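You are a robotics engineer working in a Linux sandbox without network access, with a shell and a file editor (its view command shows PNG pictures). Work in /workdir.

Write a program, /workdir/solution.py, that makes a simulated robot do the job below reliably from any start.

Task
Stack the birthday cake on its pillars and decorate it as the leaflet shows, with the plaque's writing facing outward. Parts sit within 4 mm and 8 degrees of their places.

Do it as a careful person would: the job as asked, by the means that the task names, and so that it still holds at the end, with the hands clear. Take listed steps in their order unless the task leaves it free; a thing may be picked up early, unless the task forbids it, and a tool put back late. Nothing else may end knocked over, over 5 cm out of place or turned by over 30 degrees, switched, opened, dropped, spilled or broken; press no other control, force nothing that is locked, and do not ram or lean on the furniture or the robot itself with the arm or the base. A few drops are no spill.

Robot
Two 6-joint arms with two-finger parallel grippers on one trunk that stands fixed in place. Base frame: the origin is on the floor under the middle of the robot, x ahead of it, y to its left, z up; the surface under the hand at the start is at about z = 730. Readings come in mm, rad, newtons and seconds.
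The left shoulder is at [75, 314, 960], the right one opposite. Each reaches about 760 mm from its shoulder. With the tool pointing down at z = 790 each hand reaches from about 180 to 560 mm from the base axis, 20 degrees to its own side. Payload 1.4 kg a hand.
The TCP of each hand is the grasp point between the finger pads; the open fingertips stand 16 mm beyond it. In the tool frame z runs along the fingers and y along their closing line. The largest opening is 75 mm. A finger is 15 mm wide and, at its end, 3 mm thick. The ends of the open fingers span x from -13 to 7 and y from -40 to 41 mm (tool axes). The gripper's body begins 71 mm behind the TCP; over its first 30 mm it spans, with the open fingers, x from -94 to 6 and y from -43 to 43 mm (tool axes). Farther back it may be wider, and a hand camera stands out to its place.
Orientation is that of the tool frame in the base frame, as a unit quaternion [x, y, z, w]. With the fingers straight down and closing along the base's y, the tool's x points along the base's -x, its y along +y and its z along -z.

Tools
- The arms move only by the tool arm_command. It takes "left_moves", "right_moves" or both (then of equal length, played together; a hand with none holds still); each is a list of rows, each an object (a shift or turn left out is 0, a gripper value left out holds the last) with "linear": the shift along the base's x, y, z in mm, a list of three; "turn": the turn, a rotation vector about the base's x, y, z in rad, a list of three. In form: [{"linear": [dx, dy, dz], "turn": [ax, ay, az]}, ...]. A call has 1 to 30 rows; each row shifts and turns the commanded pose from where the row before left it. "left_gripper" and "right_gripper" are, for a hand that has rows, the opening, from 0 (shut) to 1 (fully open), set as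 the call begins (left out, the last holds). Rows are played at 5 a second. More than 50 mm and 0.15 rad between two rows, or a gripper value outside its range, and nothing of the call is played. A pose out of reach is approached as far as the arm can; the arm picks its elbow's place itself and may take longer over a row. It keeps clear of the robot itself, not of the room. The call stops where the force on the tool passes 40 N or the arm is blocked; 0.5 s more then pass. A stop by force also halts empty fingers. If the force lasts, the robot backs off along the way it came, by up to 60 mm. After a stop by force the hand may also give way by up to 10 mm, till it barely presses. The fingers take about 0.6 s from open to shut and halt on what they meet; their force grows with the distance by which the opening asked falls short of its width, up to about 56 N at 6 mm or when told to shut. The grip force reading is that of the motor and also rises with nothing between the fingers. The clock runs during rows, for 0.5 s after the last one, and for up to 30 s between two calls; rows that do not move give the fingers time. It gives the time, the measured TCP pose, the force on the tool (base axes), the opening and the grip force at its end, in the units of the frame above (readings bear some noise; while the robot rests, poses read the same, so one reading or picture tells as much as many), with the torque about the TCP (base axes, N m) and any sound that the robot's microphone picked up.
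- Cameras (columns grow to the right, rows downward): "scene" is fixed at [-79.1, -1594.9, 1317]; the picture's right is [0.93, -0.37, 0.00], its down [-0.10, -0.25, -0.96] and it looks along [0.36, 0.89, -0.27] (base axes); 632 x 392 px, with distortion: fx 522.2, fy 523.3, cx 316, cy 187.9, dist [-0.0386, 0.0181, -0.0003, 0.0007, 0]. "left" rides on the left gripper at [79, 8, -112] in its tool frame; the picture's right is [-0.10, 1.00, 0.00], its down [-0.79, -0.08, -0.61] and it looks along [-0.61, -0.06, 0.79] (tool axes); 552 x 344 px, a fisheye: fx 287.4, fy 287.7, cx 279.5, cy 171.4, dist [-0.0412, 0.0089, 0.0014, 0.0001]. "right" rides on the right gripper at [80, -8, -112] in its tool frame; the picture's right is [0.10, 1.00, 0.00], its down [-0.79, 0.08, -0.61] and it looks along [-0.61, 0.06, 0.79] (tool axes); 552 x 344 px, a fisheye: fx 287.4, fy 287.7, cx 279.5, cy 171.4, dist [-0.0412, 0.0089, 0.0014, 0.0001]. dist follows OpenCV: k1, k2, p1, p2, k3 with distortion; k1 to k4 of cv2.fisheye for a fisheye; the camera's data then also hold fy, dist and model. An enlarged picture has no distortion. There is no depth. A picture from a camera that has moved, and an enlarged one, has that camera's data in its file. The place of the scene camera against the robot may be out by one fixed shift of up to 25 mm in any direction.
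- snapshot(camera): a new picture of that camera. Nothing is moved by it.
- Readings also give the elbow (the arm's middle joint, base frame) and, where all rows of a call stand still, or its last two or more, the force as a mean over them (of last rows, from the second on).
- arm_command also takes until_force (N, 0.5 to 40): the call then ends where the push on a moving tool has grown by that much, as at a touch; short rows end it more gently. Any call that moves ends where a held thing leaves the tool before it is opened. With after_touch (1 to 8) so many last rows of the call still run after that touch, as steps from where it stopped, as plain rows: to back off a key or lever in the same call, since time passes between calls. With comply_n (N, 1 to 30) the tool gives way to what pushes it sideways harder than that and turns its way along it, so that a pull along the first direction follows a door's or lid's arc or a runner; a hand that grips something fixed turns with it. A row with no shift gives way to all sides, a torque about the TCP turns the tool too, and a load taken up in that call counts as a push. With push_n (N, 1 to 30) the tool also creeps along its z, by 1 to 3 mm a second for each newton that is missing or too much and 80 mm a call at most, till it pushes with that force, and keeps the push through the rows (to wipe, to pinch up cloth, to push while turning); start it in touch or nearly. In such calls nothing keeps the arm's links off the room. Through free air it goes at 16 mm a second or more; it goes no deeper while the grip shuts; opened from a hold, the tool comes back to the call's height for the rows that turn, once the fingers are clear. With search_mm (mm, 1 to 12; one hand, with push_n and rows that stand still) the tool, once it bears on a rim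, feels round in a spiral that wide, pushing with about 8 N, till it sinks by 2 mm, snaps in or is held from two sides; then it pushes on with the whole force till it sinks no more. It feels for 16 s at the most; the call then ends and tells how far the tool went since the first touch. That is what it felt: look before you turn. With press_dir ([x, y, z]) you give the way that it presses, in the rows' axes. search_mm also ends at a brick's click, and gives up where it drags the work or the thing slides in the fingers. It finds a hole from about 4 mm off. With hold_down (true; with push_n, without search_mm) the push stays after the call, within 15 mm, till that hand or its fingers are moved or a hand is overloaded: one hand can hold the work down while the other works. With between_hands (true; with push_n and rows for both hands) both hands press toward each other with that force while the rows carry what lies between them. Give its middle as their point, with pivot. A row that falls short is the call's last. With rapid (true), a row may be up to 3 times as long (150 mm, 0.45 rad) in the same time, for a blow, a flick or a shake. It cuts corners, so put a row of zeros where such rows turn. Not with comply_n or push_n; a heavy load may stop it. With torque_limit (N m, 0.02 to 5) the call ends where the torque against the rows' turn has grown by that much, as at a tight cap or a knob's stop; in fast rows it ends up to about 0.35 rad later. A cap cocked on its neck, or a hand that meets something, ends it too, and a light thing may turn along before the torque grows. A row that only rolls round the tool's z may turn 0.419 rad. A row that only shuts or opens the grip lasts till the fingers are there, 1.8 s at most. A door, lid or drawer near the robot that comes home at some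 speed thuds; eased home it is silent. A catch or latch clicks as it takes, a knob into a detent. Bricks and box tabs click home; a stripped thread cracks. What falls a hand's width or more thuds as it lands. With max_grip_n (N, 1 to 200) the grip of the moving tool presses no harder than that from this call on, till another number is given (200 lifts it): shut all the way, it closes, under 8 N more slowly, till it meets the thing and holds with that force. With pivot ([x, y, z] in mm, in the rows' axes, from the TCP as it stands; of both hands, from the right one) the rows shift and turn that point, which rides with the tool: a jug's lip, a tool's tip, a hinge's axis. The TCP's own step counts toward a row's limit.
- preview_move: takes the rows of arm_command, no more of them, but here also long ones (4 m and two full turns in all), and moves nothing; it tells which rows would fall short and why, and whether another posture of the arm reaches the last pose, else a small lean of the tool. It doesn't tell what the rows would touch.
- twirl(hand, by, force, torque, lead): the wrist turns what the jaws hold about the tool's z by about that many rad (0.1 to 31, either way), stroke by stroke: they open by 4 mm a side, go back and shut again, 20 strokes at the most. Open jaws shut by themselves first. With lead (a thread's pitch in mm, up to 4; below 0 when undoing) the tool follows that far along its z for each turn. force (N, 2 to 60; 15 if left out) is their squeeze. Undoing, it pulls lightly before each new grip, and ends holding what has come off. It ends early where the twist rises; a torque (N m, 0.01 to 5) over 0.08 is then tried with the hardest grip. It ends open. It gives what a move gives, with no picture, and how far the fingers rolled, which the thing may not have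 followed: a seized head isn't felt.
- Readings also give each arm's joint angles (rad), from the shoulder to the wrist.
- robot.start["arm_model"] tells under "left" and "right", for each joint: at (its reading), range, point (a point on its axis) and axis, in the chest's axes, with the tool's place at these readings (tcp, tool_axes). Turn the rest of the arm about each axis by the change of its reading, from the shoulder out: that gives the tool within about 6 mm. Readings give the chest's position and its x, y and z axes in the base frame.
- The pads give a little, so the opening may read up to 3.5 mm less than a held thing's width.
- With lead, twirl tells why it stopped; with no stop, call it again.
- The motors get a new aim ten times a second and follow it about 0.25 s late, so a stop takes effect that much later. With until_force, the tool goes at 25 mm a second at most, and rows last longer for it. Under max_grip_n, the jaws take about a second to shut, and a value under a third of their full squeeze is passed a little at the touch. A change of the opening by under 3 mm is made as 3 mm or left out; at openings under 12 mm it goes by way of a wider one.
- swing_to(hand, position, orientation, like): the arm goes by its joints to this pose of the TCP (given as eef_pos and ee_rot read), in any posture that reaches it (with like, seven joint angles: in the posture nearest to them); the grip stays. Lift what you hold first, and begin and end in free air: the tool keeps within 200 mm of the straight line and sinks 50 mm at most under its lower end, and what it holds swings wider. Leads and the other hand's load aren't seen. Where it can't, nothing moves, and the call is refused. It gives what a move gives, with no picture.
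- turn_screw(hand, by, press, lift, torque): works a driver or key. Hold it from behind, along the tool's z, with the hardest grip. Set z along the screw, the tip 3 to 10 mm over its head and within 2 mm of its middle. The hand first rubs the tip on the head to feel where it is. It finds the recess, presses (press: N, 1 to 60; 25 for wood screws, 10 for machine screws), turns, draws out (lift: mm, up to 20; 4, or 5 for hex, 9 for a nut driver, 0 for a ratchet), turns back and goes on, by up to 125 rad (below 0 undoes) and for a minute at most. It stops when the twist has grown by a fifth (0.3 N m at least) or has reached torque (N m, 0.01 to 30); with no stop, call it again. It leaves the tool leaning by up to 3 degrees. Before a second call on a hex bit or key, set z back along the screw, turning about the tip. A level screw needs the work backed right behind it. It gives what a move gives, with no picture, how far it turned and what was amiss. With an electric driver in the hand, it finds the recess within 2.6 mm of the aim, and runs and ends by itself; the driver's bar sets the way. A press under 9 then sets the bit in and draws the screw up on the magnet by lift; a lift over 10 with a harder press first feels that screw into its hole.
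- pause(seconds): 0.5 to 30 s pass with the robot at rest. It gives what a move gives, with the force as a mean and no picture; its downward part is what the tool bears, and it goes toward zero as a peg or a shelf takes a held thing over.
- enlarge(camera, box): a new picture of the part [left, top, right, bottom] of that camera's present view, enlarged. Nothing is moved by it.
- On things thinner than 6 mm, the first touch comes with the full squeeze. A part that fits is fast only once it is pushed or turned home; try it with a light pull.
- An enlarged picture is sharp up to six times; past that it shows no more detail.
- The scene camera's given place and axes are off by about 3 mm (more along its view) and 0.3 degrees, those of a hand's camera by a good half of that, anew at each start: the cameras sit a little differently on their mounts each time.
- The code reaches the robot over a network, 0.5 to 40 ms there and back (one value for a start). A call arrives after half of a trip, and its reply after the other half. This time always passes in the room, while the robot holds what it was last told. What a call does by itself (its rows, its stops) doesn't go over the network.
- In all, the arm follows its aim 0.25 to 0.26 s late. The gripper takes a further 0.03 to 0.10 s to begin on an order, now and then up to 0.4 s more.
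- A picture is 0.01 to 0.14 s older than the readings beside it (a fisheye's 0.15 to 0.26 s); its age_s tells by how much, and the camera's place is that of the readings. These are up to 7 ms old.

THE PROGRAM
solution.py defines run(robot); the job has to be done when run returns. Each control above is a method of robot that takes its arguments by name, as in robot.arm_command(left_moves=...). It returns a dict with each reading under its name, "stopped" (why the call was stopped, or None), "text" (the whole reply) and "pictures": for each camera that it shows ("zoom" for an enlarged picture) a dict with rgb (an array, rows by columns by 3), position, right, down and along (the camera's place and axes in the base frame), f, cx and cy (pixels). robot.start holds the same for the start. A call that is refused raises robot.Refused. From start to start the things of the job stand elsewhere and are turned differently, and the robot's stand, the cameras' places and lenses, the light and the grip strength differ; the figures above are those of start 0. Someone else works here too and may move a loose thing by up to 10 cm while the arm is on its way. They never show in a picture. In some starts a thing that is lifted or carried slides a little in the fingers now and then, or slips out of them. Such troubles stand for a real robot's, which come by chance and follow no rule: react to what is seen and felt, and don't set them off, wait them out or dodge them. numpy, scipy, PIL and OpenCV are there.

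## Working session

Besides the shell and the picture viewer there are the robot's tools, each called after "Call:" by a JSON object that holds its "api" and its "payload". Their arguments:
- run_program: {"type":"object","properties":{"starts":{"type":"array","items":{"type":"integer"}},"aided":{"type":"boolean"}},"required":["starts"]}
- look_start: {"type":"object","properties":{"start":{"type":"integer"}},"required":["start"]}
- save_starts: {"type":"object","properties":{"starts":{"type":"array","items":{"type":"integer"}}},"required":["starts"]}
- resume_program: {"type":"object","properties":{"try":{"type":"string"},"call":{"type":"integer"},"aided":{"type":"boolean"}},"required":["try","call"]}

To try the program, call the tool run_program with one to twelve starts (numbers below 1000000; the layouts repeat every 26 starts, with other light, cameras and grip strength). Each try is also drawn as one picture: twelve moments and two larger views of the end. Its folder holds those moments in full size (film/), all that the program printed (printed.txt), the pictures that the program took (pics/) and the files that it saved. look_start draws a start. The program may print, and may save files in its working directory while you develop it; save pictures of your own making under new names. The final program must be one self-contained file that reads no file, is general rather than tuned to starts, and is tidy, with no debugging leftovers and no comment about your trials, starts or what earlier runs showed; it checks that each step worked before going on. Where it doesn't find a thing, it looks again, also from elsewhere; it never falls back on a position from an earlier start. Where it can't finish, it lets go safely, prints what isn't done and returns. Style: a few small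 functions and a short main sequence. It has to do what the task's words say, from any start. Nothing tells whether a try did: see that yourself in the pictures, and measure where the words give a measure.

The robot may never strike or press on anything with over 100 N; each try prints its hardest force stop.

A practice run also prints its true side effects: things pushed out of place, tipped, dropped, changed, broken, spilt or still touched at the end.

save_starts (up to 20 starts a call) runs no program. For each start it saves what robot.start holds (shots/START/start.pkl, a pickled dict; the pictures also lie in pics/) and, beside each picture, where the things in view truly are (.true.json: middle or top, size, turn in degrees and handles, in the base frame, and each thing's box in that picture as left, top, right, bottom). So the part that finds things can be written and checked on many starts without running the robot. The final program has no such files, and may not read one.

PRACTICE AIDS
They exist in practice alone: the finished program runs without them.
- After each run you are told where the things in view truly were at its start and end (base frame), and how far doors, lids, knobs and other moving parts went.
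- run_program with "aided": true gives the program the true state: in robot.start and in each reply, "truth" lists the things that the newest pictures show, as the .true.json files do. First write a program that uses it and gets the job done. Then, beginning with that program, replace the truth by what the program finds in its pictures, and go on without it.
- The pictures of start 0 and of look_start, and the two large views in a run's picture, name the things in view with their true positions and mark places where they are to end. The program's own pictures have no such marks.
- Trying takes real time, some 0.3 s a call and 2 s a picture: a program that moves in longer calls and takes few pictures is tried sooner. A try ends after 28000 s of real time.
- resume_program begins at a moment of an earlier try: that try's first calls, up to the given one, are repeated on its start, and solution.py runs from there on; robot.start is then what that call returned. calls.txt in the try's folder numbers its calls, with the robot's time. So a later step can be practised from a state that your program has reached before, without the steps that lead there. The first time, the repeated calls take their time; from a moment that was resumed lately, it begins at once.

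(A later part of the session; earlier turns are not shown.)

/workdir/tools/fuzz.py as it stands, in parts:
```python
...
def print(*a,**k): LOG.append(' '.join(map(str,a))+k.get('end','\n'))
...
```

View /tmp/m.png

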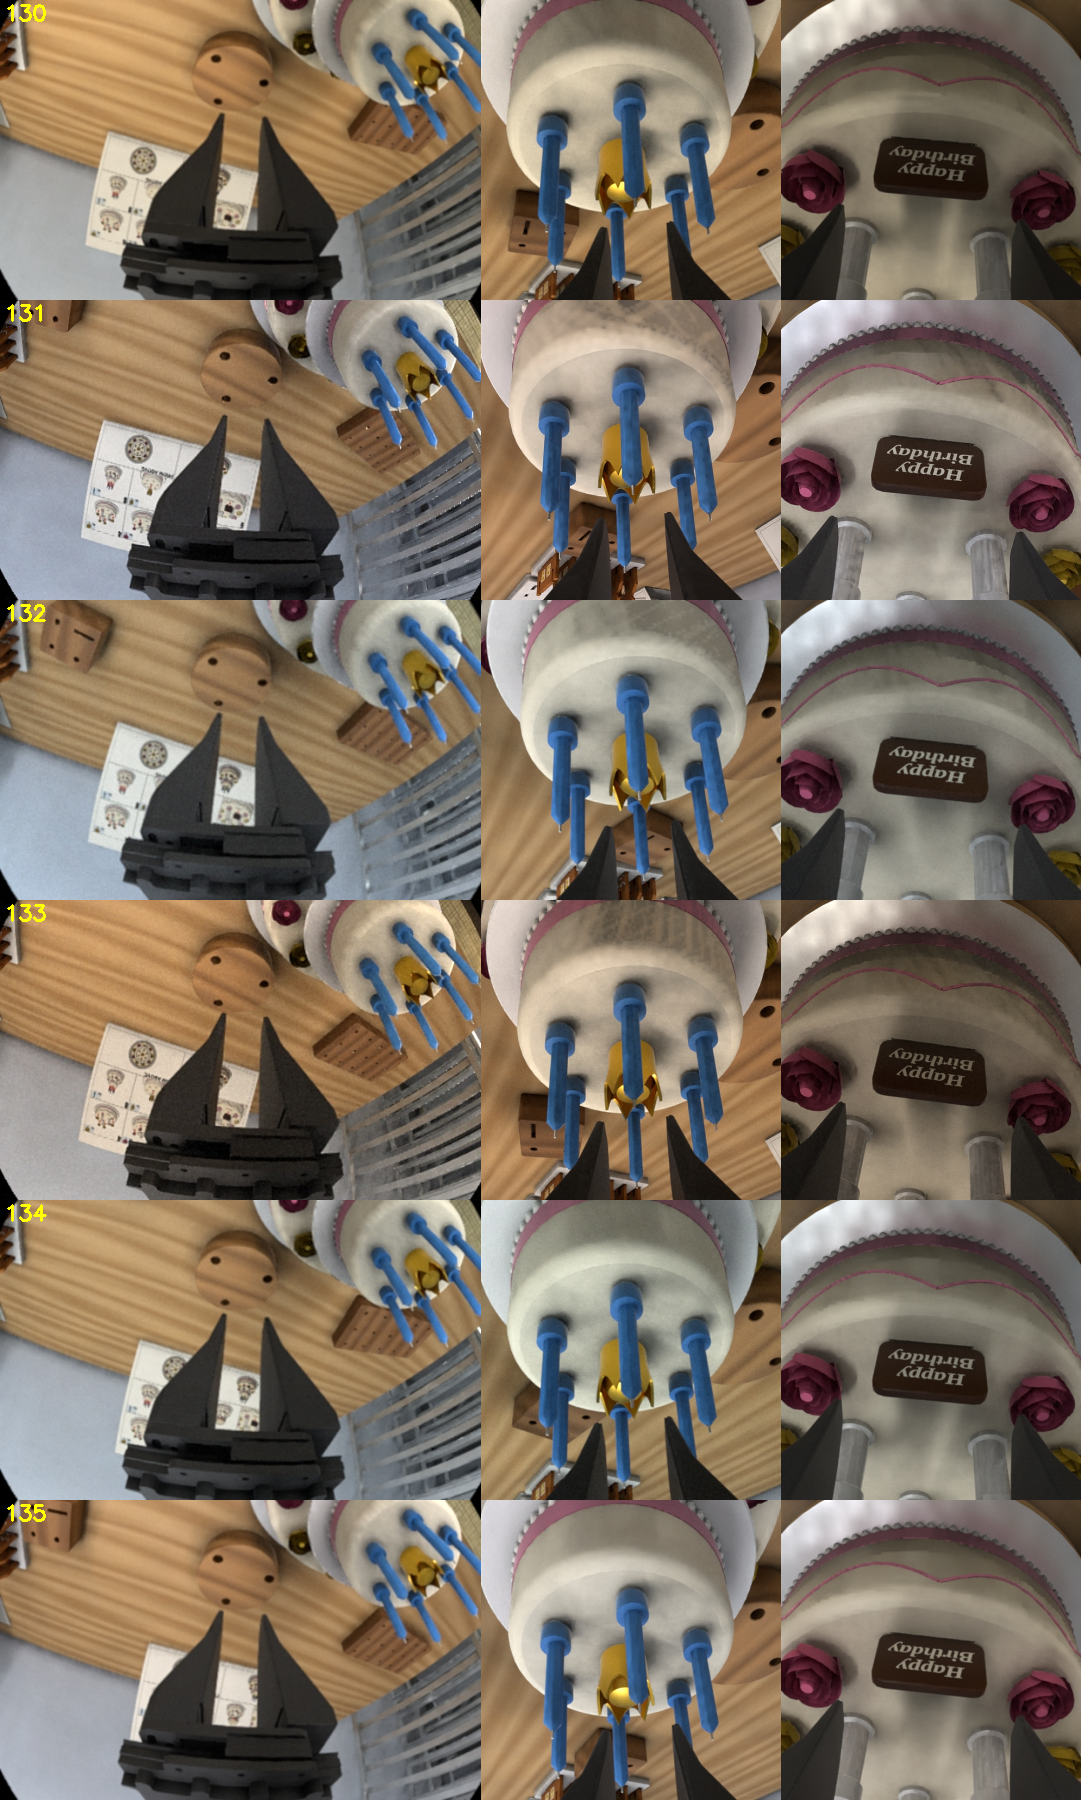

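Call:
{"api": "run_program", "payload": {"starts": [136,137,140,142,144,146,148,149,151,155]}}

```text
start 136: the program ran to its end; ended at 1748 s after 840 calls; force stops 0; side effects: none; picture: runs/053_start136/film.png
truly, at the start (base frame, mm): large cake tier middle [617.0, -34.0, 775.0], turned -93.0 degrees; small cake tier middle [500.0, -295.0, 807.0], turned -93.0 degrees; pink sugar rose middle [451.0, 391.0, 760.0], turned -101.0 degrees; yellow sugar rose middle [441.0, 340.0, 760.0], turned -101.0 degrees; pink sugar rose middle [431.0, 289.0, 760.0], turned -101.0 degrees; yellow sugar rose middle [421.0, 238.0, 760.0], turned -101.0 degrees; yellow sugar rose middle [411.0, 187.0, 760.0], turned -101.0 degrees; pink sugar rose middle [501.0, 381.0, 760.0], turned -101.0 degrees; yellow sugar rose middle [491.0, 330.0, 760.0], turned -101.0 degrees; pink sugar rose middle [481.0, 279.0, 760.0], turned -101.0 degrees; gold crown middle [471.0, 228.0, 765.0], turned -101.0 degrees; blue candle middle [461.0, 177.0, 782.0], turned -101.0 degrees; blue candle middle [551.0, 371.0, 782.0], turned -101.0 degrees; blue candle middle [541.0, 320.0, 782.0], turned -101.0 degrees; blue candle middle [531.0, 269.0, 782.0], turned -101.0 degrees; blue candle middle [521.0, 218.0, 782.0], turned -101.0 degrees
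truly, at the end (base frame, mm): large cake tier middle [308.0, -65.0, 775.0], turned -94.0 degrees; small cake tier middle [307.0, -64.0, 904.0], turned -94.0 degrees; yellow sugar rose middle [285.0, -156.0, 818.0], turned -155.0 degrees; pink sugar rose middle [349.0, -149.0, 818.0], turned -162.0 degrees; yellow sugar rose middle [393.0, -103.0, 818.0], turned -112.0 degrees; yellow sugar rose middle [398.0, -40.0, 818.0], turned -83.0 degrees; pink sugar rose middle [241.0, 0.0, 818.0], turned -128.0 degrees; yellow sugar rose middle [298.0, 28.0, 818.0], turned 161.0 degrees; pink sugar rose middle [232.0, -120.0, 818.0], turned 150.0 degrees; gold crown middle [307.0, -64.0, 944.0], turned -102.0 degrees; blue candle middle [326.0, -102.0, 961.0], turned -111.0 degrees; blue candle middle [288.0, -26.0, 961.0], turned -166.0 degrees; blue candle middle [265.0, -61.0, 961.0], turned -153.0 degrees; blue candle middle [330.0, -30.0, 961.0], turned -149.0 degrees; blue candle middle [349.0, -67.0, 961.0], turned -144.0 degrees; blue candle middle [284.0, -99.0, 961.0], turned -130.0 degrees

start 137: the program ran to its end; ended at 1725 s after 841 calls; force stops 0; side effects: none; picture: runs/053_start137/film.png
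truly, at the start (base frame, mm): large cake tier middle [566.0, -34.0, 775.0], turned -84.0 degrees; small cake tier middle [550.0, -293.0, 807.0], turned -87.0 degrees; pink sugar rose middle [400.0, 349.0, 760.0], turned -62.0 degrees; yellow sugar rose middle [425.0, 304.0, 760.0], turned -62.0 degrees; pink sugar rose middle [449.0, 258.0, 760.0], turned -62.0 degrees; yellow sugar rose middle [474.0, 212.0, 760.0], turned -62.0 degrees; yellow sugar rose middle [499.0, 167.0, 760.0], turned -62.0 degrees; pink sugar rose middle [445.0, 374.0, 760.0], turned -62.0 degrees; yellow sugar rose middle [470.0, 328.0, 760.0], turned -62.0 degrees; pink sugar rose middle [494.0, 282.0, 760.0], turned -62.0 degrees; gold crown middle [519.0, 237.0, 765.0], turned -62.0 degrees; blue candle middle [544.0, 191.0, 782.0], turned -62.0 degrees; blue candle middle [490.0, 398.0, 782.0], turned -62.0 degrees; blue candle middle [514.0, 352.0, 782.0], turned -62.0 degrees; blue candle middle [539.0, 307.0, 782.0], turned -62.0 degrees; blue candle middle [564.0, 261.0, 782.0], turned -62.0 degrees
truly, at the end (base frame, mm): large cake tier middle [308.0, -57.0, 775.0], turned -81.0 degrees; small cake tier middle [308.0, -57.0, 904.0], turned -81.0 degrees; pink sugar rose middle [368.0, -131.0, 818.0], turned -106.0 degrees; yellow sugar rose middle [400.0, -76.0, 818.0], turned -76.0 degrees; pink sugar rose middle [342.0, 30.0, 818.0], turned -75.0 degrees; yellow sugar rose middle [307.0, -151.0, 818.0], turned -90.0 degrees; yellow sugar rose middle [278.0, 31.0, 818.0], turned -143.0 degrees; pink sugar rose middle [247.0, -129.0, 818.0], turned 152.0 degrees; yellow sugar rose middle [390.0, -12.0, 818.0], turned -44.0 degrees; pink sugar rose middle [228.0, -9.0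, 818.0], turned -106.0 degrees; gold crown middle [308.0, -58.0, 944.0], turned -95.0 degrees; blue candle middle [323.0, -18.0, 961.0], turned -86.0 degrees; blue candle middle [334.0, -90.0, 961.0], turned -158.0 degrees; blue candle middle [349.0, -51.0, 961.0], turned -103.0 degrees; blue candle middle [293.0, -97.0, 961.0], turned -138.0 degrees; blue candle middle [266.0, -64.0, 961.0], turned -123.0 degrees

start 140: the program ran to its end; ended at 1791 s after 868 calls; force stops 0; side effects: none; picture: runs/053_start140/film.png
truly, at the start (base frame, mm): large cake tier middle [582.0, -37.0, 775.0], turned -88.0 degrees; small cake tier middle [597.0, -290.0, 807.0], turned -96.0 degrees; pink sugar rose middle [467.0, 359.0, 760.0], turned -78.0 degrees; yellow sugar rose middle [478.0, 309.0, 760.0], turned -78.0 degrees; pink sugar rose middle [489.0, 258.0, 760.0], turned -78.0 degrees; yellow sugar rose middle [500.0, 207.0, 760.0], turned -78.0 degrees; yellow sugar rose middle [512.0, 156.0, 760.0], turned -78.0 degrees; pink sugar rose middle [517.0, 370.0, 760.0], turned -78.0 degrees; yellow sugar rose middle [528.0, 320.0, 760.0], turned -78.0 degrees; pink sugar rose middle [539.0, 269.0, 760.0], turned -78.0 degrees; gold crown middle [550.0, 218.0, 765.0], turned -78.0 degrees; blue candle middle [561.0, 167.0, 782.0], turned -78.0 degrees; blue candle middle [566.0, 381.0, 782.0], turned -78.0 degrees; blue candle middle [578.0, 331.0, 782.0], turned -78.0 degrees; blue candle middle [589.0, 280.0, 782.0], turned -78.0 degrees; blue candle middle [600.0, 229.0, 782.0], turned -78.0 degrees
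truly, at the end (base frame, mm): large cake tier middle [304.0, -59.0, 775.0], turned -102.0 degrees; small cake tier middle [304.0, -58.0, 904.0], turned -101.0 degrees; pink sugar rose middle [335.0, -148.0, 818.0], turned -152.0 degrees; yellow sugar rose middle [385.0, -108.0, 818.0], turned -150.0 degrees; pink sugar rose middle [366.0, 11.0, 818.0], turned -109.0 degrees; yellow sugar rose middle [397.0, -45.0, 818.0], turned -75.0 degrees; yellow sugar rose middle [307.0, 35.0, 818.0], turned -157.0 degrees; pink sugar rose middle [222.0, -104.0, 818.0], turned 138.0 degrees; yellow sugar rose middle [270.0, -146.0, 818.0], turned -135.0 degrees; pink sugar rose middle [246.0, 15.0, 818.0], turned -121.0 degrees; gold crown middle [304.0, -59.0, 944.0], turned -108.0 degrees; blue candle middle [276.0, -90.0, 961.0], turned -111.0 degrees; blue candle middle [318.0, -98.0, 961.0], turned -125.0 degrees; blue candle middle [345.0, -67.0, 961.0], turned -131.0 degrees; blue candle middle [332.0, -27.0, 961.0], turned -123.0 degrees; blue candle middle [263.0, -50.0, 961.0], turned -114.0 degrees

start 142: the program ran to its end; ended at 1787 s after 876 calls; force stops 0; side effects: none; picture: runs/053_start142/film.png
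truly, at the start (base frame, mm): large cake tier middle [630.0, -40.0, 775.0], turned -94.0 degrees; small cake tier middle [558.0, -297.0, 807.0], turned -93.0 degrees; pink sugar rose middle [507.0, 382.0, 760.0], turned -101.0 degrees; yellow sugar rose middle [497.0, 331.0, 760.0], turned -101.0 degrees; pink sugar rose middle [487.0, 280.0, 760.0], turned -101.0 degrees; yellow sugar rose middle [477.0, 229.0, 760.0], turned -101.0 degrees; yellow sugar rose middle [468.0, 178.0, 760.0], turned -101.0 degrees; pink sugar rose middle [557.0, 372.0, 760.0], turned -101.0 degrees; yellow sugar rose middle [547.0, 321.0, 760.0], turned -101.0 degrees; pink sugar rose middle [537.0, 270.0, 760.0], turned -101.0 degrees; gold crown middle [527.0, 219.0, 765.0], turned -101.0 degrees; blue candle middle [518.0, 168.0, 782.0], turned -101.0 degrees; blue candle middle [607.0, 363.0, 782.0], turned -101.0 degrees; blue candle middle [597.0, 311.0, 782.0], turned -101.0 degrees; blue candle middle [587.0, 260.0, 782.0], turned -101.0 degrees; blue candle middle [577.0, 209.0, 782.0], turned -101.0 degrees
truly, at the end (base frame, mm): large cake tier middle [307.0, -59.0, 775.0], turned -96.0 degrees; small cake tier middle [305.0, -58.0, 904.0], turned -96.0 degrees; pink sugar rose middle [363.0, 17.0, 818.0], turned -157.0 degrees; yellow sugar rose middle [280.0, -148.0, 818.0], turned -157.0 degrees; pink sugar rose middle [345.0, -145.0, 818.0], turned -159.0 degrees; yellow sugar rose middle [390.0, -100.0, 818.0], turned -160.0 degrees; yellow sugar rose middle [398.0, -37.0, 818.0], turned -86.0 degrees; pink sugar rose middle [242.0, 9.0, 818.0], turned -128.0 degrees; yellow sugar rose middle [301.0, 35.0, 818.0], turned 159.0 degrees; pink sugar rose middle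 [229.0, -111.0, 818.0], turned 146.0 degrees; gold crown middle [306.0, -58.0, 944.0], turned -103.0 degrees; blue candle middle [323.0, -97.0, 961.0], turned -109.0 degrees; blue candle middle [288.0, -19.0, 961.0], turned -165.0 degrees; blue candle middle [264.0, -54.0, 961.0], turned 179.0 degrees; blue candle middle [330.0, -24.0, 961.0], turned -148.0 degrees; blue candle middle [348.0, -63.0, 961.0], turned -142.0 degrees

start 144: the program ran to its end; ended at 1767 s after 871 calls; force stops 0; side effects: none; picture: runs/053_start144/film.png
truly, at the start (base frame, mm): large cake tier middle [604.0, -24.0, 775.0], turned -90.0 degrees; small cake tier middle [464.0, -289.0, 807.0], turned -95.0 degrees; pink sugar rose middle [494.0, 413.0, 760.0], turned -96.0 degrees; yellow sugar rose middle [489.0, 361.0, 760.0], turned -96.0 degrees; pink sugar rose middle [484.0, 309.0, 760.0], turned -96.0 degrees; yellow sugar rose middle [478.0, 258.0, 760.0], turned -96.0 degrees; yellow sugar rose middle [473.0, 206.0, 760.0], turned -96.0 degrees; pink sugar rose middle [545.0, 407.0, 760.0], turned -96.0 degrees; yellow sugar rose middle [540.0, 356.0, 760.0], turned -96.0 degrees; pink sugar rose middle [534.0, 304.0, 760.0], turned -96.0 degrees; gold crown middle [529.0, 252.0, 765.0], turned -96.0 degrees; blue candle middle [523.0, 200.0, 782.0], turned -96.0 degrees; blue candle middle [596.0, 402.0, 782.0], turned -96.0 degrees; blue candle middle [590.0, 350.0, 782.0], turned -96.0 degrees; blue candle middle [585.0, 299.0, 782.0], turned -96.0 degrees; blue candle middle [580.0, 247.0, 782.0], turned -96.0 degrees
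truly, at the end (base frame, mm): large cake tier middle [306.0, -62.0, 775.0], turned -95.0 degrees; small cake tier middle [305.0, -61.0, 904.0], turned -95.0 degrees; pink sugar rose middle [360.0, 15.0, 818.0], turned -154.0 degrees; yellow sugar rose middle [283.0, -154.0, 818.0], turned -154.0 degrees; pink sugar rose middle [346.0, -148.0, 818.0], turned -156.0 degrees; yellow sugar rose middle [391.0, -102.0, 818.0], turned -112.0 degrees; yellow sugar rose middle [397.0, -38.0, 818.0], turned -84.0 degrees; pink sugar rose middle [240.0, 3.0, 818.0], turned -124.0 degrees; yellow sugar rose middle [298.0, 31.0, 818.0], turned 163.0 degrees; pink sugar rose middle [230.0, -117.0, 818.0], turned 151.0 degrees; gold crown middle [306.0, -62.0, 944.0], turned -101.0 degrees; blue candle middle [323.0, -100.0, 961.0], turned -110.0 degrees; blue candle middle [287.0, -23.0, 961.0], turned -166.0 degrees; blue candle middle [264.0, -58.0, 961.0], turned -177.0 degrees; blue candle middle [282.0, -96.0, 961.0], turned -145.0 degrees; blue candle middle [347.0, -65.0, 961.0], turned -145.0 degrees

start 146: the program ran to its end; ended at 1810 s after 859 calls; force stops 0; side effects: none; picture: runs/053_start146/film.png
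truly, at the start (base frame, mm): large cake tier middle [633.0, -30.0, 775.0], turned -89.0 degrees; small cake tier middle [580.0, -296.0, 807.0], turned -90.0 degrees; pink sugar rose middle [478.0, 371.0, 760.0], turned -84.0 degrees; yellow sugar rose middle [483.0, 319.0, 760.0], turned -84.0 degrees; pink sugar rose middle [488.0, 267.0, 760.0], turned -84.0 degrees; yellow sugar rose middle [493.0, 215.0, 760.0], turned -84.0 degrees; yellow sugar rose middle [499.0, 164.0, 760.0], turned -84.0 degrees; pink sugar rose middle [529.0, 376.0, 760.0], turned -84.0 degrees; yellow sugar rose middle [534.0, 324.0, 760.0], turned -84.0 degrees; pink sugar rose middle [539.0, 272.0, 760.0], turned -84.0 degrees; gold crown middle [544.0, 220.0, 765.0], turned -84.0 degrees; blue candle middle [549.0, 169.0, 782.0], turned -84.0 degrees; blue candle middle [580.0, 381.0, 782.0], turned -84.0 degrees; blue candle middle [585.0, 329.0, 782.0], turned -84.0 degrees; blue candle middle [590.0, 277.0, 782.0], turned -84.0 degrees; blue candle middle [595.0, 225.0, 782.0], turned -84.0 degrees
truly, at the end (base frame, mm): large cake tier middle [311.0, -61.0, 775.0], turned -91.0 degrees; small cake tier middle [311.0, -61.0, 904.0], turned -91.0 degrees; pink sugar rose middle [357.0, -144.0, 818.0], turned -150.0 degrees; yellow sugar rose middle [399.0, -96.0, 818.0], turned -104.0 degrees; pink sugar rose middle [361.0, 19.0, 818.0], turned -120.0 degrees; yellow sugar rose middle [401.0, -31.0, 818.0], turned -71.0 degrees; yellow sugar rose middle [293.0, -153.0, 818.0], turned -174.0 degrees; pink sugar rose middle [239.0, -120.0, 818.0], turned 139.0 degrees; yellow sugar rose middle [298.0, 32.0, 818.0], turned -178.0 degrees; pink sugar rose middle [242.0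, 1.0, 818.0], turned -107.0 degrees; gold crown middle [312.0, -61.0, 944.0], turned -99.0 degrees; blue candle middle [332.0, -98.0, 961.0], turned -95.0 degrees; blue candle middle [290.0, -97.0, 961.0], turned -140.0 degrees; blue candle middle [353.0, -62.0, 961.0], turned -140.0 degrees; blue candle middle [333.0, -25.0, 961.0], turned -132.0 degrees; blue candle middle [269.0, -60.0, 961.0], turned -132.0 degrees

start 148: the program ran to its end; ended at 1814 s after 875 calls; force stops 0; side effects: none; picture: runs/053_start148/film.png
truly, at the start (base frame, mm): large cake tier middle [586.0, -26.0, 775.0], turned -87.0 degrees; small cake tier middle [416.0, -292.0, 807.0], turned -94.0 degrees; pink sugar rose middle [398.0, 382.0, 760.0], turned -67.0 degrees; yellow sugar rose middle [418.0, 334.0, 760.0], turned -67.0 degrees; pink sugar rose middle [439.0, 287.0, 760.0], turned -67.0 degrees; yellow sugar rose middle [459.0, 239.0, 760.0], turned -67.0 degrees; yellow sugar rose middle [480.0, 191.0, 760.0], turned -67.0 degrees; pink sugar rose middle [444.0, 402.0, 760.0], turned -67.0 degrees; yellow sugar rose middle [465.0, 354.0, 760.0], turned -67.0 degrees; pink sugar rose middle [485.0, 307.0, 760.0], turned -67.0 degrees; gold crown middle [506.0, 259.0, 765.0], turned -67.0 degrees; blue candle middle [526.0, 211.0, 782.0], turned -67.0 degrees; blue candle middle [491.0, 422.0, 782.0], turned -67.0 degrees; blue candle middle [512.0, 375.0, 782.0], turned -67.0 degrees; blue candle middle [532.0, 327.0, 782.0], turned -67.0 degrees; blue candle middle [553.0, 279.0, 782.0], turned -67.0 degrees
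truly, at the end (base frame, mm): large cake tier middle [309.0, -59.0, 775.0], turned -97.0 degrees; small cake tier middle [309.0, -58.0, 904.0], turned -96.0 degrees; pink sugar rose middle [347.0, -146.0, 818.0], turned -139.0 degrees; yellow sugar rose middle [393.0, -102.0, 818.0], turned -97.0 degrees; pink sugar rose middle [365.0, 16.0, 818.0], turned -112.0 degrees; yellow sugar rose middle [401.0, -38.0, 818.0], turned -60.0 degrees; yellow sugar rose middle [304.0, 34.0, 818.0], turned -149.0 degrees; pink sugar rose middle [231.0, -111.0, 818.0], turned 147.0 degrees; yellow sugar rose middle [283.0, -149.0, 818.0], turned -127.0 degrees; pink sugar rose middle [245.0, 9.0, 818.0], turned -114.0 degrees; gold crown middle [309.0, -59.0, 944.0], turned -103.0 degrees; blue candle middle [334.0, -25.0, 961.0], turned -108.0 degrees; blue candle middle [326.0, -97.0, 961.0], turned -119.0 degrees; blue candle middle [351.0, -63.0, 961.0], turned -121.0 degrees; blue candle middle [284.0, -93.0, 961.0], turned -115.0 degrees; blue candle middle [267.0, -54.0, 961.0], turned -140.0 degrees

start 149: the program ran to its end; ended at 1745 s after 843 calls; force stops 0; side effects: none; picture: runs/053_start149/film.png
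truly, at the start (base frame, mm): large cake tier middle [616.0, -25.0, 775.0], turned -87.0 degrees; small cake tier middle [581.0, -278.0, 807.0], turned -87.0 degrees; pink sugar rose middle [436.0, 406.0, 760.0], turned -87.0 degrees; yellow sugar rose middle [439.0, 354.0, 760.0], turned -87.0 degrees; pink sugar rose middle [442.0, 302.0, 760.0], turned -87.0 degrees; yellow sugar rose middle [445.0, 250.0, 760.0], turned -87.0 degrees; yellow sugar rose middle [447.0, 198.0, 760.0], turned -87.0 degrees; pink sugar rose middle [487.0, 409.0, 760.0], turned -87.0 degrees; yellow sugar rose middle [490.0, 357.0, 760.0], turned -87.0 degrees; pink sugar rose middle [493.0, 305.0, 760.0], turned -87.0 degrees; gold crown middle [496.0, 253.0, 765.0], turned -87.0 degrees; blue candle middle [498.0, 201.0, 782.0], turned -87.0 degrees; blue candle middle [538.0, 411.0, 782.0], turned -87.0 degrees; blue candle middle [541.0, 359.0, 782.0], turned -87.0 degrees; blue candle middle [544.0, 308.0, 782.0], turned -87.0 degrees; blue candle middle [546.0, 256.0, 782.0], turned -87.0 degrees
truly, at the end (base frame, mm): large cake tier middle [312.0, -63.0, 775.0], turned -91.0 degrees; small cake tier middle [312.0, -64.0, 904.0], turned -91.0 degrees; yellow sugar rose middle [399.0, -97.0, 818.0], turned -113.0 degrees; pink sugar rose middle [358.0, -145.0, 818.0], turned -143.0 degrees; yellow sugar rose middle [401.0, -33.0, 818.0], turned -76.0 degrees; yellow sugar rose middle [294.0, -155.0, 818.0], turned -119.0 degrees; pink sugar rose middle [242.0, -1.0, 818.0], turned -130.0 degrees; yellow sugar rose middle [298.0, 30.0, 818.0], turned 173.0 degrees; pink sugar rose middle [239.0, -122.0, 818.0], turned 146.0 degrees; gold crown middle [312.0, -63.0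, 944.0], turned -105.0 degrees; blue candle middle [332.0, -100.0, 961.0], turned -130.0 degrees; blue candle middle [271.0, -63.0, 961.0], turned -164.0 degrees; blue candle middle [290.0, -99.0, 961.0], turned -155.0 degrees; blue candle middle [354.0, -64.0, 961.0], turned -137.0 degrees; blue candle middle [334.0, -27.0, 961.0], turned -130.0 degrees; blue candle middle [292.0, -27.0, 961.0], turned -128.0 degrees

start 151: the program ran to its end; ended at 2131 s after 1033 calls; force stops 0; side effects: none; picture: runs/053_start151/film.png
truly, at the start (base frame, mm): large cake tier middle [613.0, 25.0, 775.0], turned -90.0 degrees; small cake tier middle [561.0, -234.0, 807.0], turned -86.0 degrees; pink sugar rose middle [457.0, 440.0, 760.0], turned -110.0 degrees; yellow sugar rose middle [439.0, 391.0, 760.0], turned -110.0 degrees; pink sugar rose middle [421.0, 342.0, 760.0], turned -110.0 degrees; yellow sugar rose middle [403.0, 294.0, 760.0], turned -110.0 degrees; yellow sugar rose middle [385.0, 245.0, 760.0], turned -110.0 degrees; pink sugar rose middle [505.0, 422.0, 760.0], turned -110.0 degrees; yellow sugar rose middle [487.0, 374.0, 760.0], turned -110.0 degrees; pink sugar rose middle [469.0, 325.0, 760.0], turned -110.0 degrees; gold crown middle [451.0, 276.0, 765.0], turned -110.0 degrees; blue candle middle [433.0, 227.0, 782.0], turned -110.0 degrees; blue candle middle [553.0, 405.0, 782.0], turned -110.0 degrees; blue candle middle [535.0, 356.0, 782.0], turned -110.0 degrees; blue candle middle [517.0, 307.0, 782.0], turned -110.0 degrees; blue candle middle [499.0, 258.0, 782.0], turned -110.0 degrees
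truly, at the end (base frame, mm): large cake tier middle [307.0, -58.0, 775.0], turned -82.0 degrees; small cake tier middle [306.0, -57.0, 904.0], turned -82.0 degrees; pink sugar rose middle [244.0, -128.0, 818.0], turned 104.0 degrees; yellow sugar rose middle [304.0, -152.0, 818.0], turned -170.0 degrees; pink sugar rose middle [365.0, -131.0, 818.0], turned -156.0 degrees; yellow sugar rose middle [389.0, -14.0, 818.0], turned -90.0 degrees; yellow sugar rose middle [399.0, -77.0, 818.0], turned -105.0 degrees; yellow sugar rose middle [277.0, 31.0, 818.0], turned 151.0 degrees; pink sugar rose middle [342.0, 29.0, 818.0], turned -154.0 degrees; gold crown middle [306.0, -58.0, 944.0], turned -103.0 degrees; blue candle middle [332.0, -90.0, 961.0], turned 173.0 degrees; blue candle middle [280.0, -24.0, 961.0], turned -169.0 degrees; blue candle middle [264.0, -63.0, 961.0], turned -176.0 degrees; blue candle middle [321.0, -18.0, 961.0], turned -149.0 degrees; blue candle middle [290.0, -96.0, 961.0], turned 152.0 degrees; blue candle middle [347.0, -51.0, 961.0], turned -151.0 degrees

start 155: the program ran to its end; ended at 1770 s after 840 calls; force stops 0; side effects: none; picture: runs/053_start155/film.png
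truly, at the start (base frame, mm): large cake tier middle [601.0, 6.0, 775.0], turned -87.0 degrees; small cake tier middle [603.0, -249.0, 807.0], turned -90.0 degrees; pink sugar rose middle [434.0, 435.0, 760.0], turned -82.0 degrees; yellow sugar rose middle [441.0, 384.0, 760.0], turned -82.0 degrees; pink sugar rose middle [449.0, 333.0, 760.0], turned -82.0 degrees; yellow sugar rose middle [456.0, 281.0, 760.0], turned -82.0 degrees; yellow sugar rose middle [464.0, 230.0, 760.0], turned -82.0 degrees; pink sugar rose middle [484.0, 443.0, 760.0], turned -82.0 degrees; yellow sugar rose middle [492.0, 391.0, 760.0], turned -82.0 degrees; pink sugar rose middle [499.0, 340.0, 760.0], turned -82.0 degrees; gold crown middle [507.0, 288.0, 765.0], turned -82.0 degrees; blue candle middle [514.0, 237.0, 782.0], turned -82.0 degrees; blue candle middle [535.0, 450.0, 782.0], turned -82.0 degrees; blue candle middle [542.0, 399.0, 782.0], turned -82.0 degrees; blue candle middle [550.0, 347.0, 782.0], turned -82.0 degrees; blue candle middle [557.0, 296.0, 782.0], turned -82.0 degrees
truly, at the end (base frame, mm): large cake tier middle [312.0, -59.0, 775.0], turned -100.0 degrees; small cake tier middle [312.0, -58.0, 904.0], turned -100.0 degrees; yellow sugar rose middle [394.0, -105.0, 818.0], turned -119.0 degrees; pink sugar rose middle [346.0, -147.0, 818.0], turned -149.0 degrees; yellow sugar rose middle [405.0, -43.0, 818.0], turned -83.0 degrees; yellow sugar rose middle [281.0, -148.0, 818.0], turned -140.0 degrees; pink sugar rose middle [252.0, 12.0, 818.0], turned -134.0 degrees; yellow sugar rose middle [312.0, 34.0, 818.0], turned 168.0 degrees; pink sugar rose middle [232.0, -107.0, 818.0], turned 126.0 degrees; gold crown middle [312.0, -58.0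, 944.0], turned -106.0 degrees; blue candle middle [327.0, -98.0, 961.0], turned -96.0 degrees; blue candle middle [270.0, -51.0, 961.0], turned -146.0 degrees; blue candle middle [285.0, -91.0, 961.0], turned -140.0 degrees; blue candle middle [354.0, -65.0, 961.0], turned -139.0 degrees; blue candle middle [338.0, -26.0, 961.0], turned -125.0 degrees; blue candle middle [297.0, -18.0, 961.0], turned -127.0 degrees
```

```bash
cd /workdir; cat runs/053_start*/printed.txt; python3 tools/endpics.py 053; python3 - <<'E'
import cv2
im=cv2.imread('/tmp/m.png'); cv2.imwrite('/tmp/m1.png',im[:1500]); cv2.imwrite('/tmp/m2.png',im[1500:])
E
for d in runs/052_* runs/053_*; do echo -n "$d snapshots: "; grep -c snapshot $d/calls.txt; done; head -5 runs/053_start151/calls.txt; grep snapshot runs/053_start151/calls.txt
```

```text
runs/052_start130 snapshots: 6
runs/052_start131 snapshots: 7
runs/052_start132 snapshots: 6
runs/052_start133 snapshots: 6
runs/052_start134 snapshots: 6
runs/052_start135 snapshots: 6
runs/053_start136 snapshots: 7
runs/053_start137 snapshots: 7
runs/053_start140 snapshots: 6
runs/053_start142 snapshots: 6
runs/053_start144 snapshots: 6
runs/053_start146 snapshots: 6
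runs/053_start148 snapshots: 6
runs/053_start149 snapshots: 6
runs/053_start151 snapshots: 6
runs/053_start155 snapshots: 8
1 0.8 s swing_to
2 1.6 s swing_to
3 7.5 s arm_command
4 11.6 s arm_command
5 11.6 s snapshot
5 11.6 s snapshot
7 18.4 s snapshot
10 30.5 s snapshot
12 36.4 s snapshot
14 41.3 s snapshot
1019 2088.8 s snapshot
```

View /tmp/m1.png

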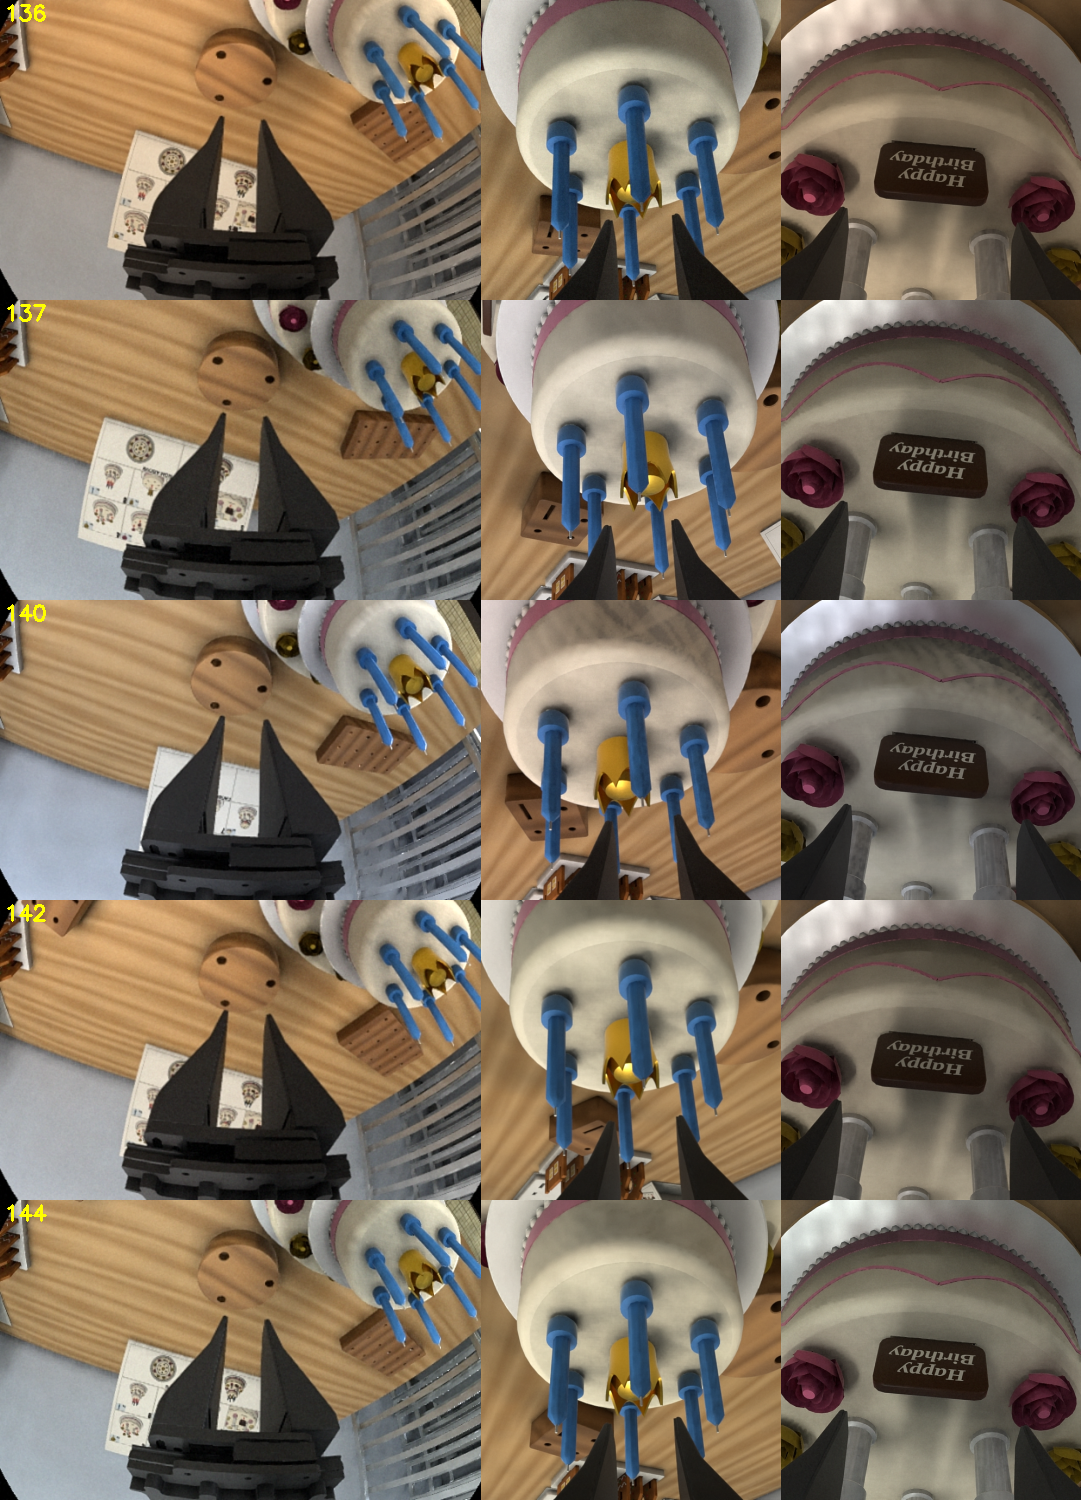

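View /tmp/m2.png

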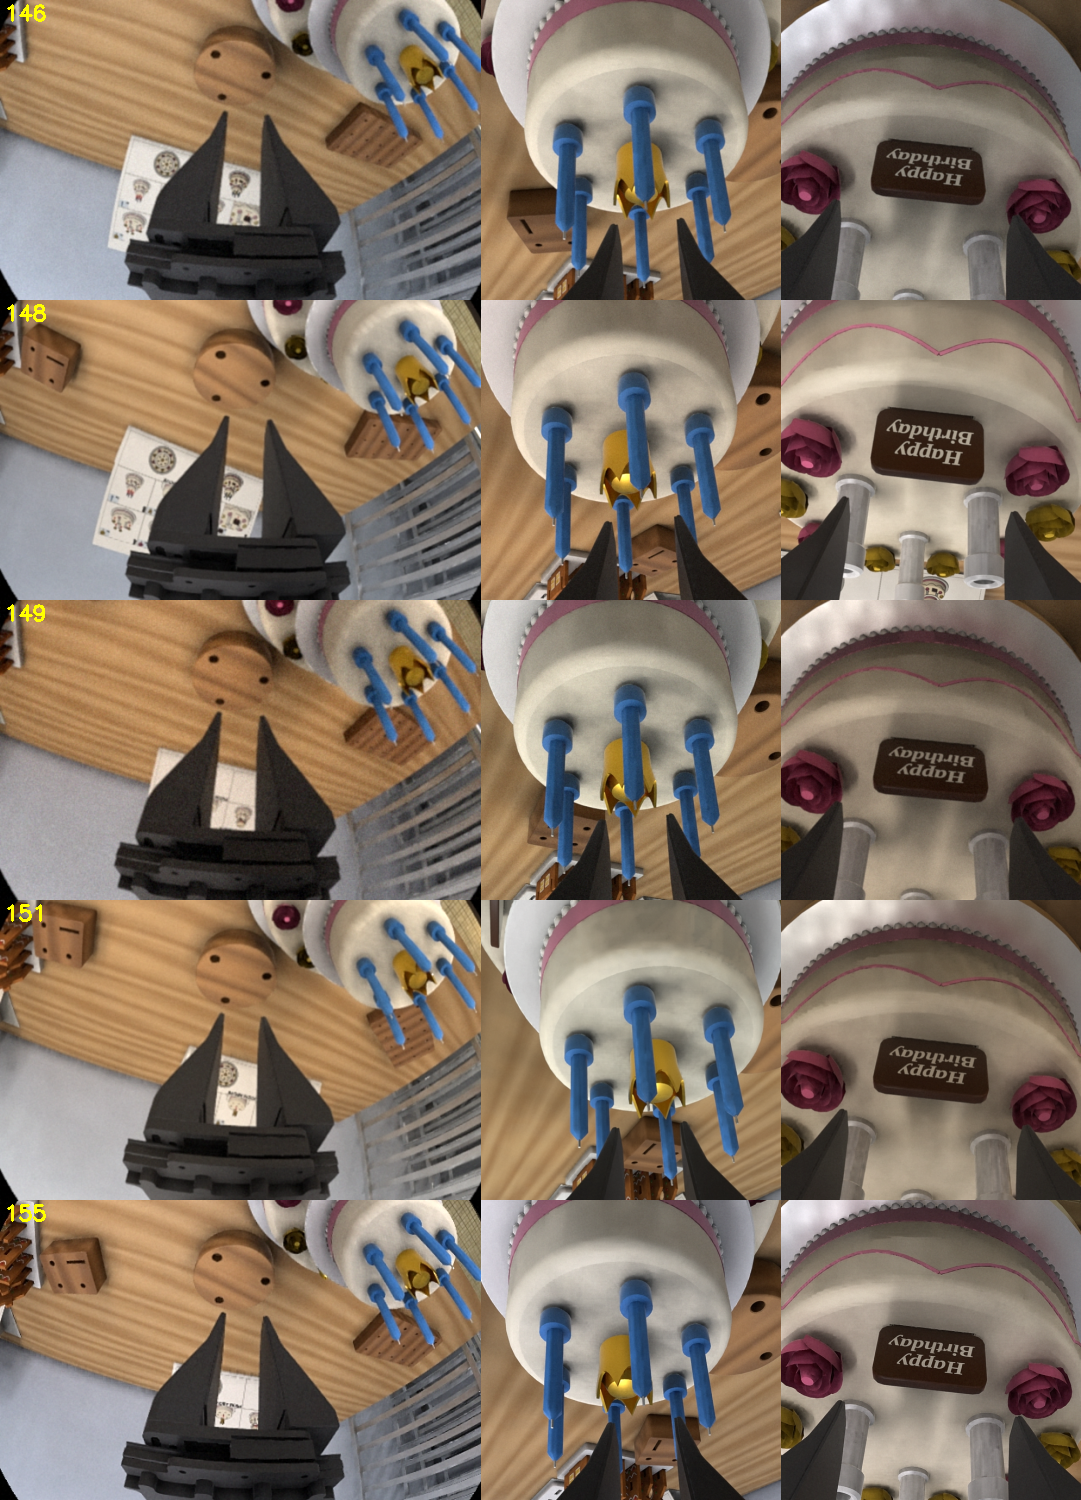

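```bash
cd /workdir; for d in 052_start131 053_start136 053_start137 053_start155; do echo $d $(grep snapshot runs/$d/calls.txt | awk '{printf "%s@%s ",$1,$2}'); done; cat > /tmp/t5.py <<'E'
import glob,json,numpy as np,cv2
d='runs/053_start151'
pics=sorted(glob.glob(d+'/pics/*.png'),key=lambda f:int(f.split('/')[-1].split('_')[0]))
print(len(pics), [len(glob.glob(x+'/pics/*.png')) for x in sorted(glob.glob('runs/053_*'))])
def sheet(files,out,cols=14,s=130):
    ims=[]
    for f in files:
        im=cv2.imread(f); im=cv2.resize(np.clip(im*min(2.2,225/max(1,np.percentile(im,99))),0,255).astype(np.uint8),(s,s),interpolation=cv2.INTER_AREA)
        cv2.putText(im,f.split('/')[-1].split('_')[0],(2,12),0,0.45,(0,255,255),1); ims.append(im)
    ims+=[np.zeros((s,s,3),np.uint8)]*(-len(ims)%cols)
    cv2.imwrite(out,np.vstack([np.hstack(ims[i:i+cols]) for i in range(0,len(ims),cols)]))
sheet(pics[:196],'/tmp/m1.png')
E
python3 /tmp/t5.py
```

```text
052_start131 5@11.2 7@17.0 10@28.3 12@34.0 14@38.4 128@253.5 819@1661.3
053_start136 5@10.9 7@17.7 10@29.7 12@34.8 14@39.7 512@1051.8 824@1699.6
053_start137 4@5.6 6@12.2 9@23.1 11@27.9 13@32.6 497@1011.5 825@1675.0
053_start155 5@11.7 7@18.0 10@29.5 12@34.8 14@39.1 19@58.4 24@76.3 825@1724.8
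262 [220, 218, 227, 228, 224, 230, 229, 223, 262, 221]
```

View /tmp/m1.png

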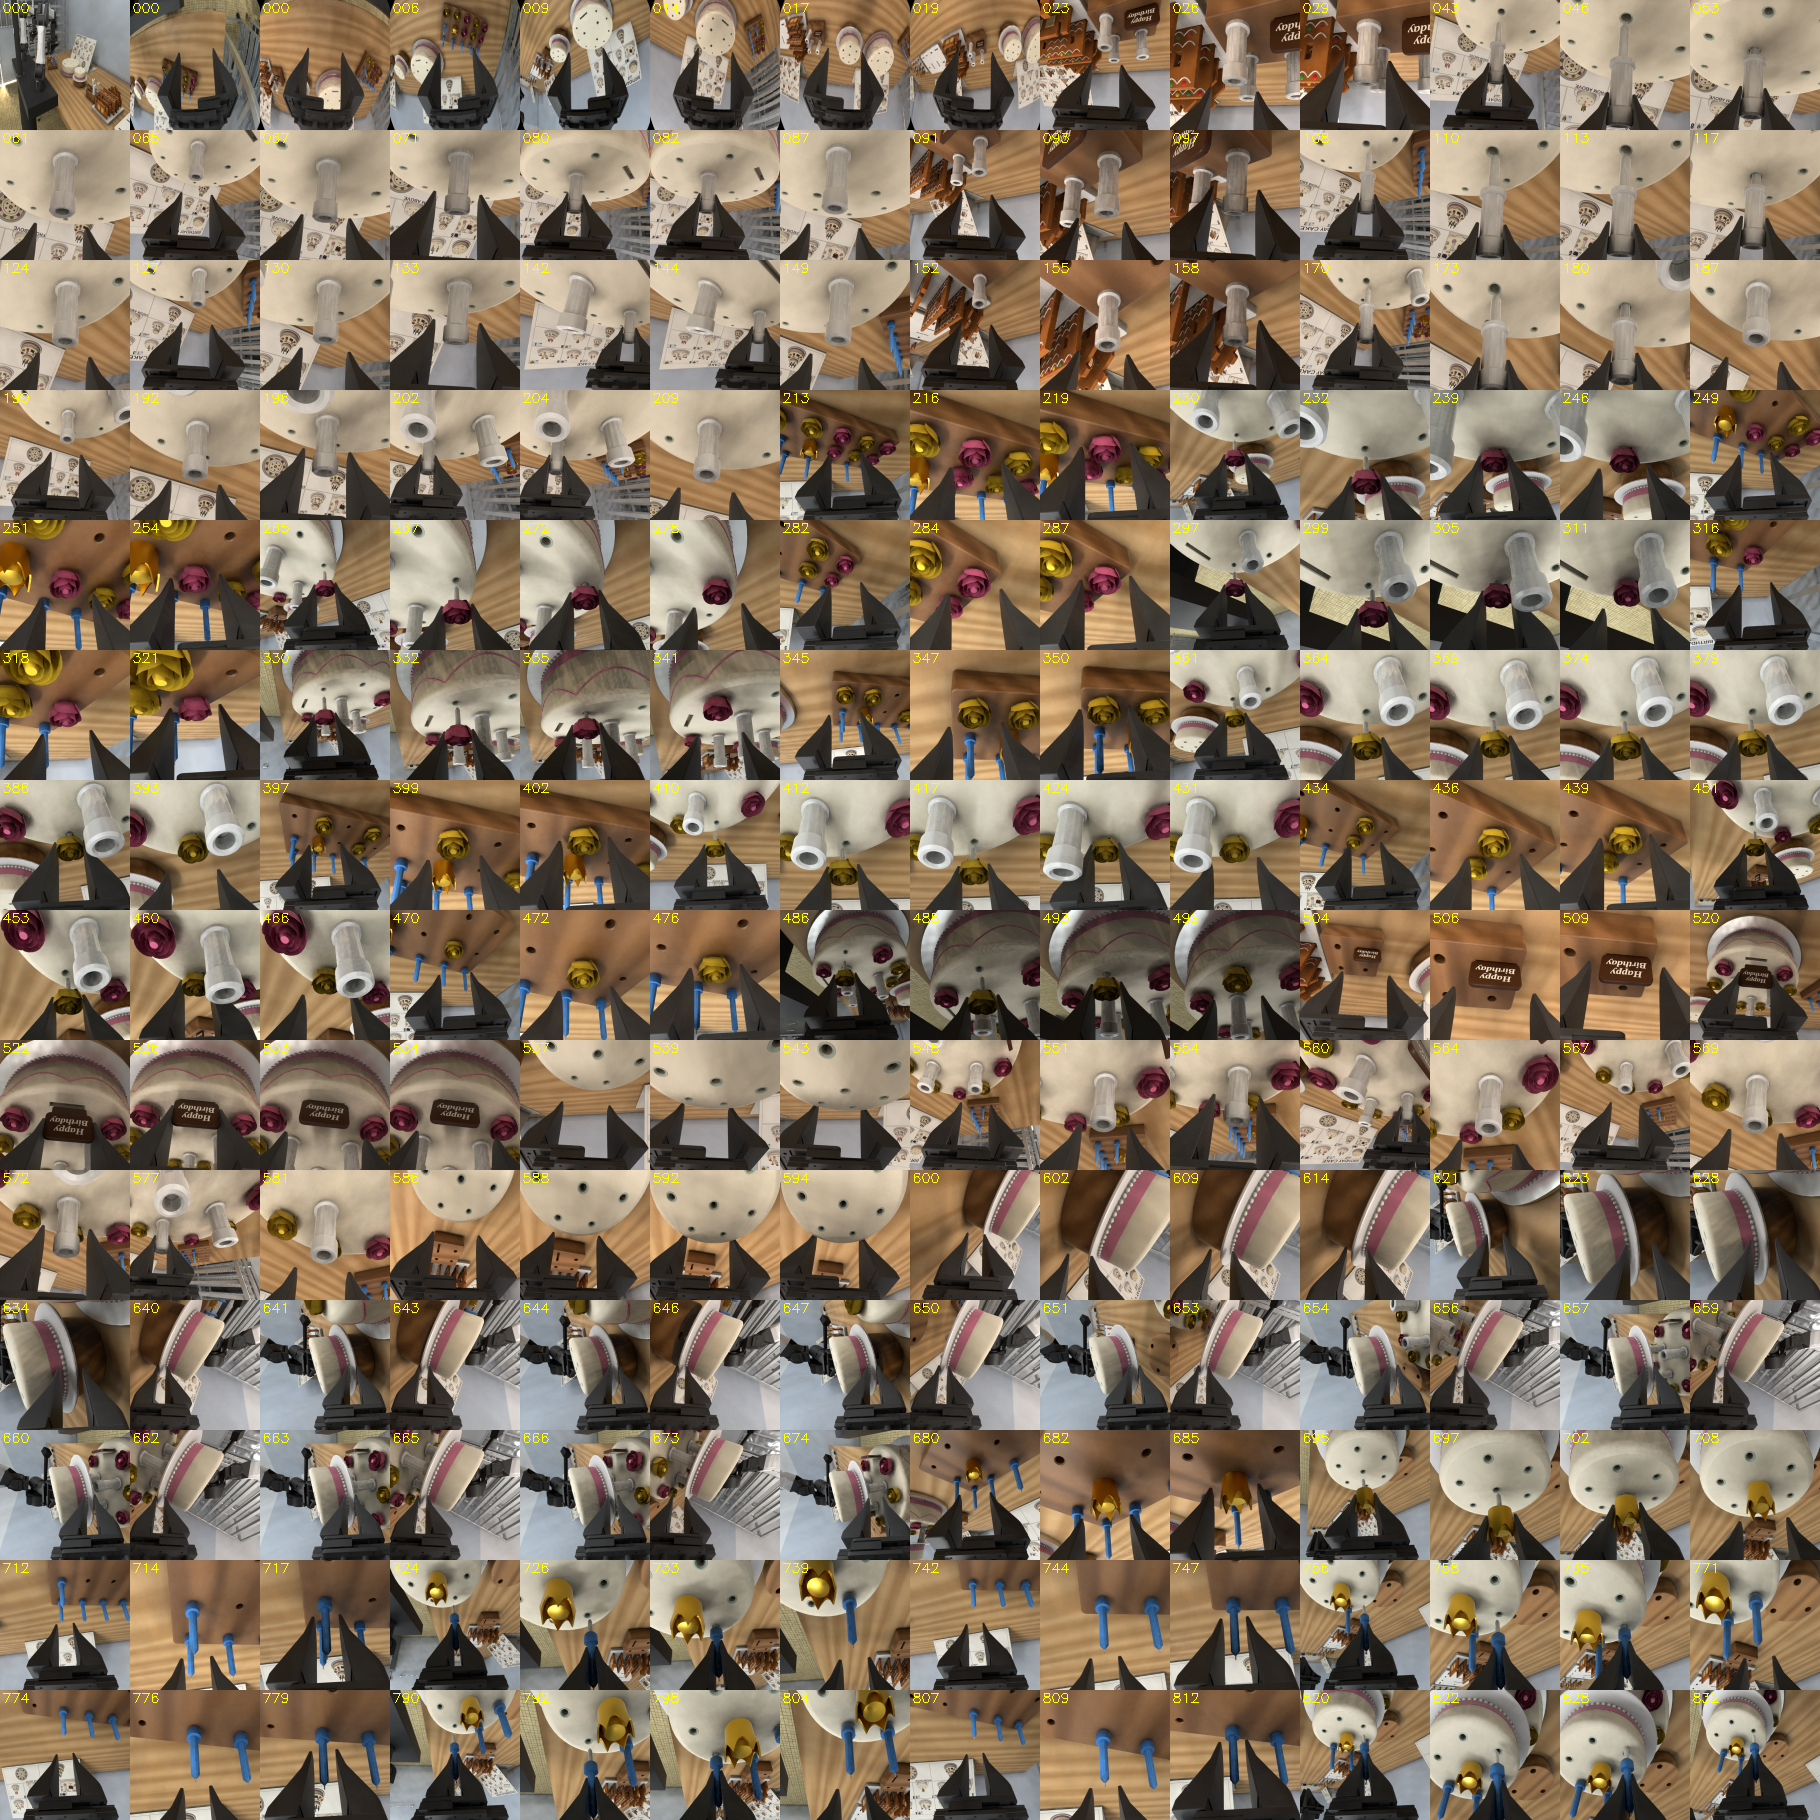

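```bash
cd /workdir; sed -i 's/^sheet(pics\[:196\].*/sheet(pics[189:250],"\/tmp\/m1.png",9,210)/' /tmp/t5.py; python3 /tmp/t5.py
```

```text
262 [220, 218, 227, 228, 224, 230, 229, 223, 262, 221]
```

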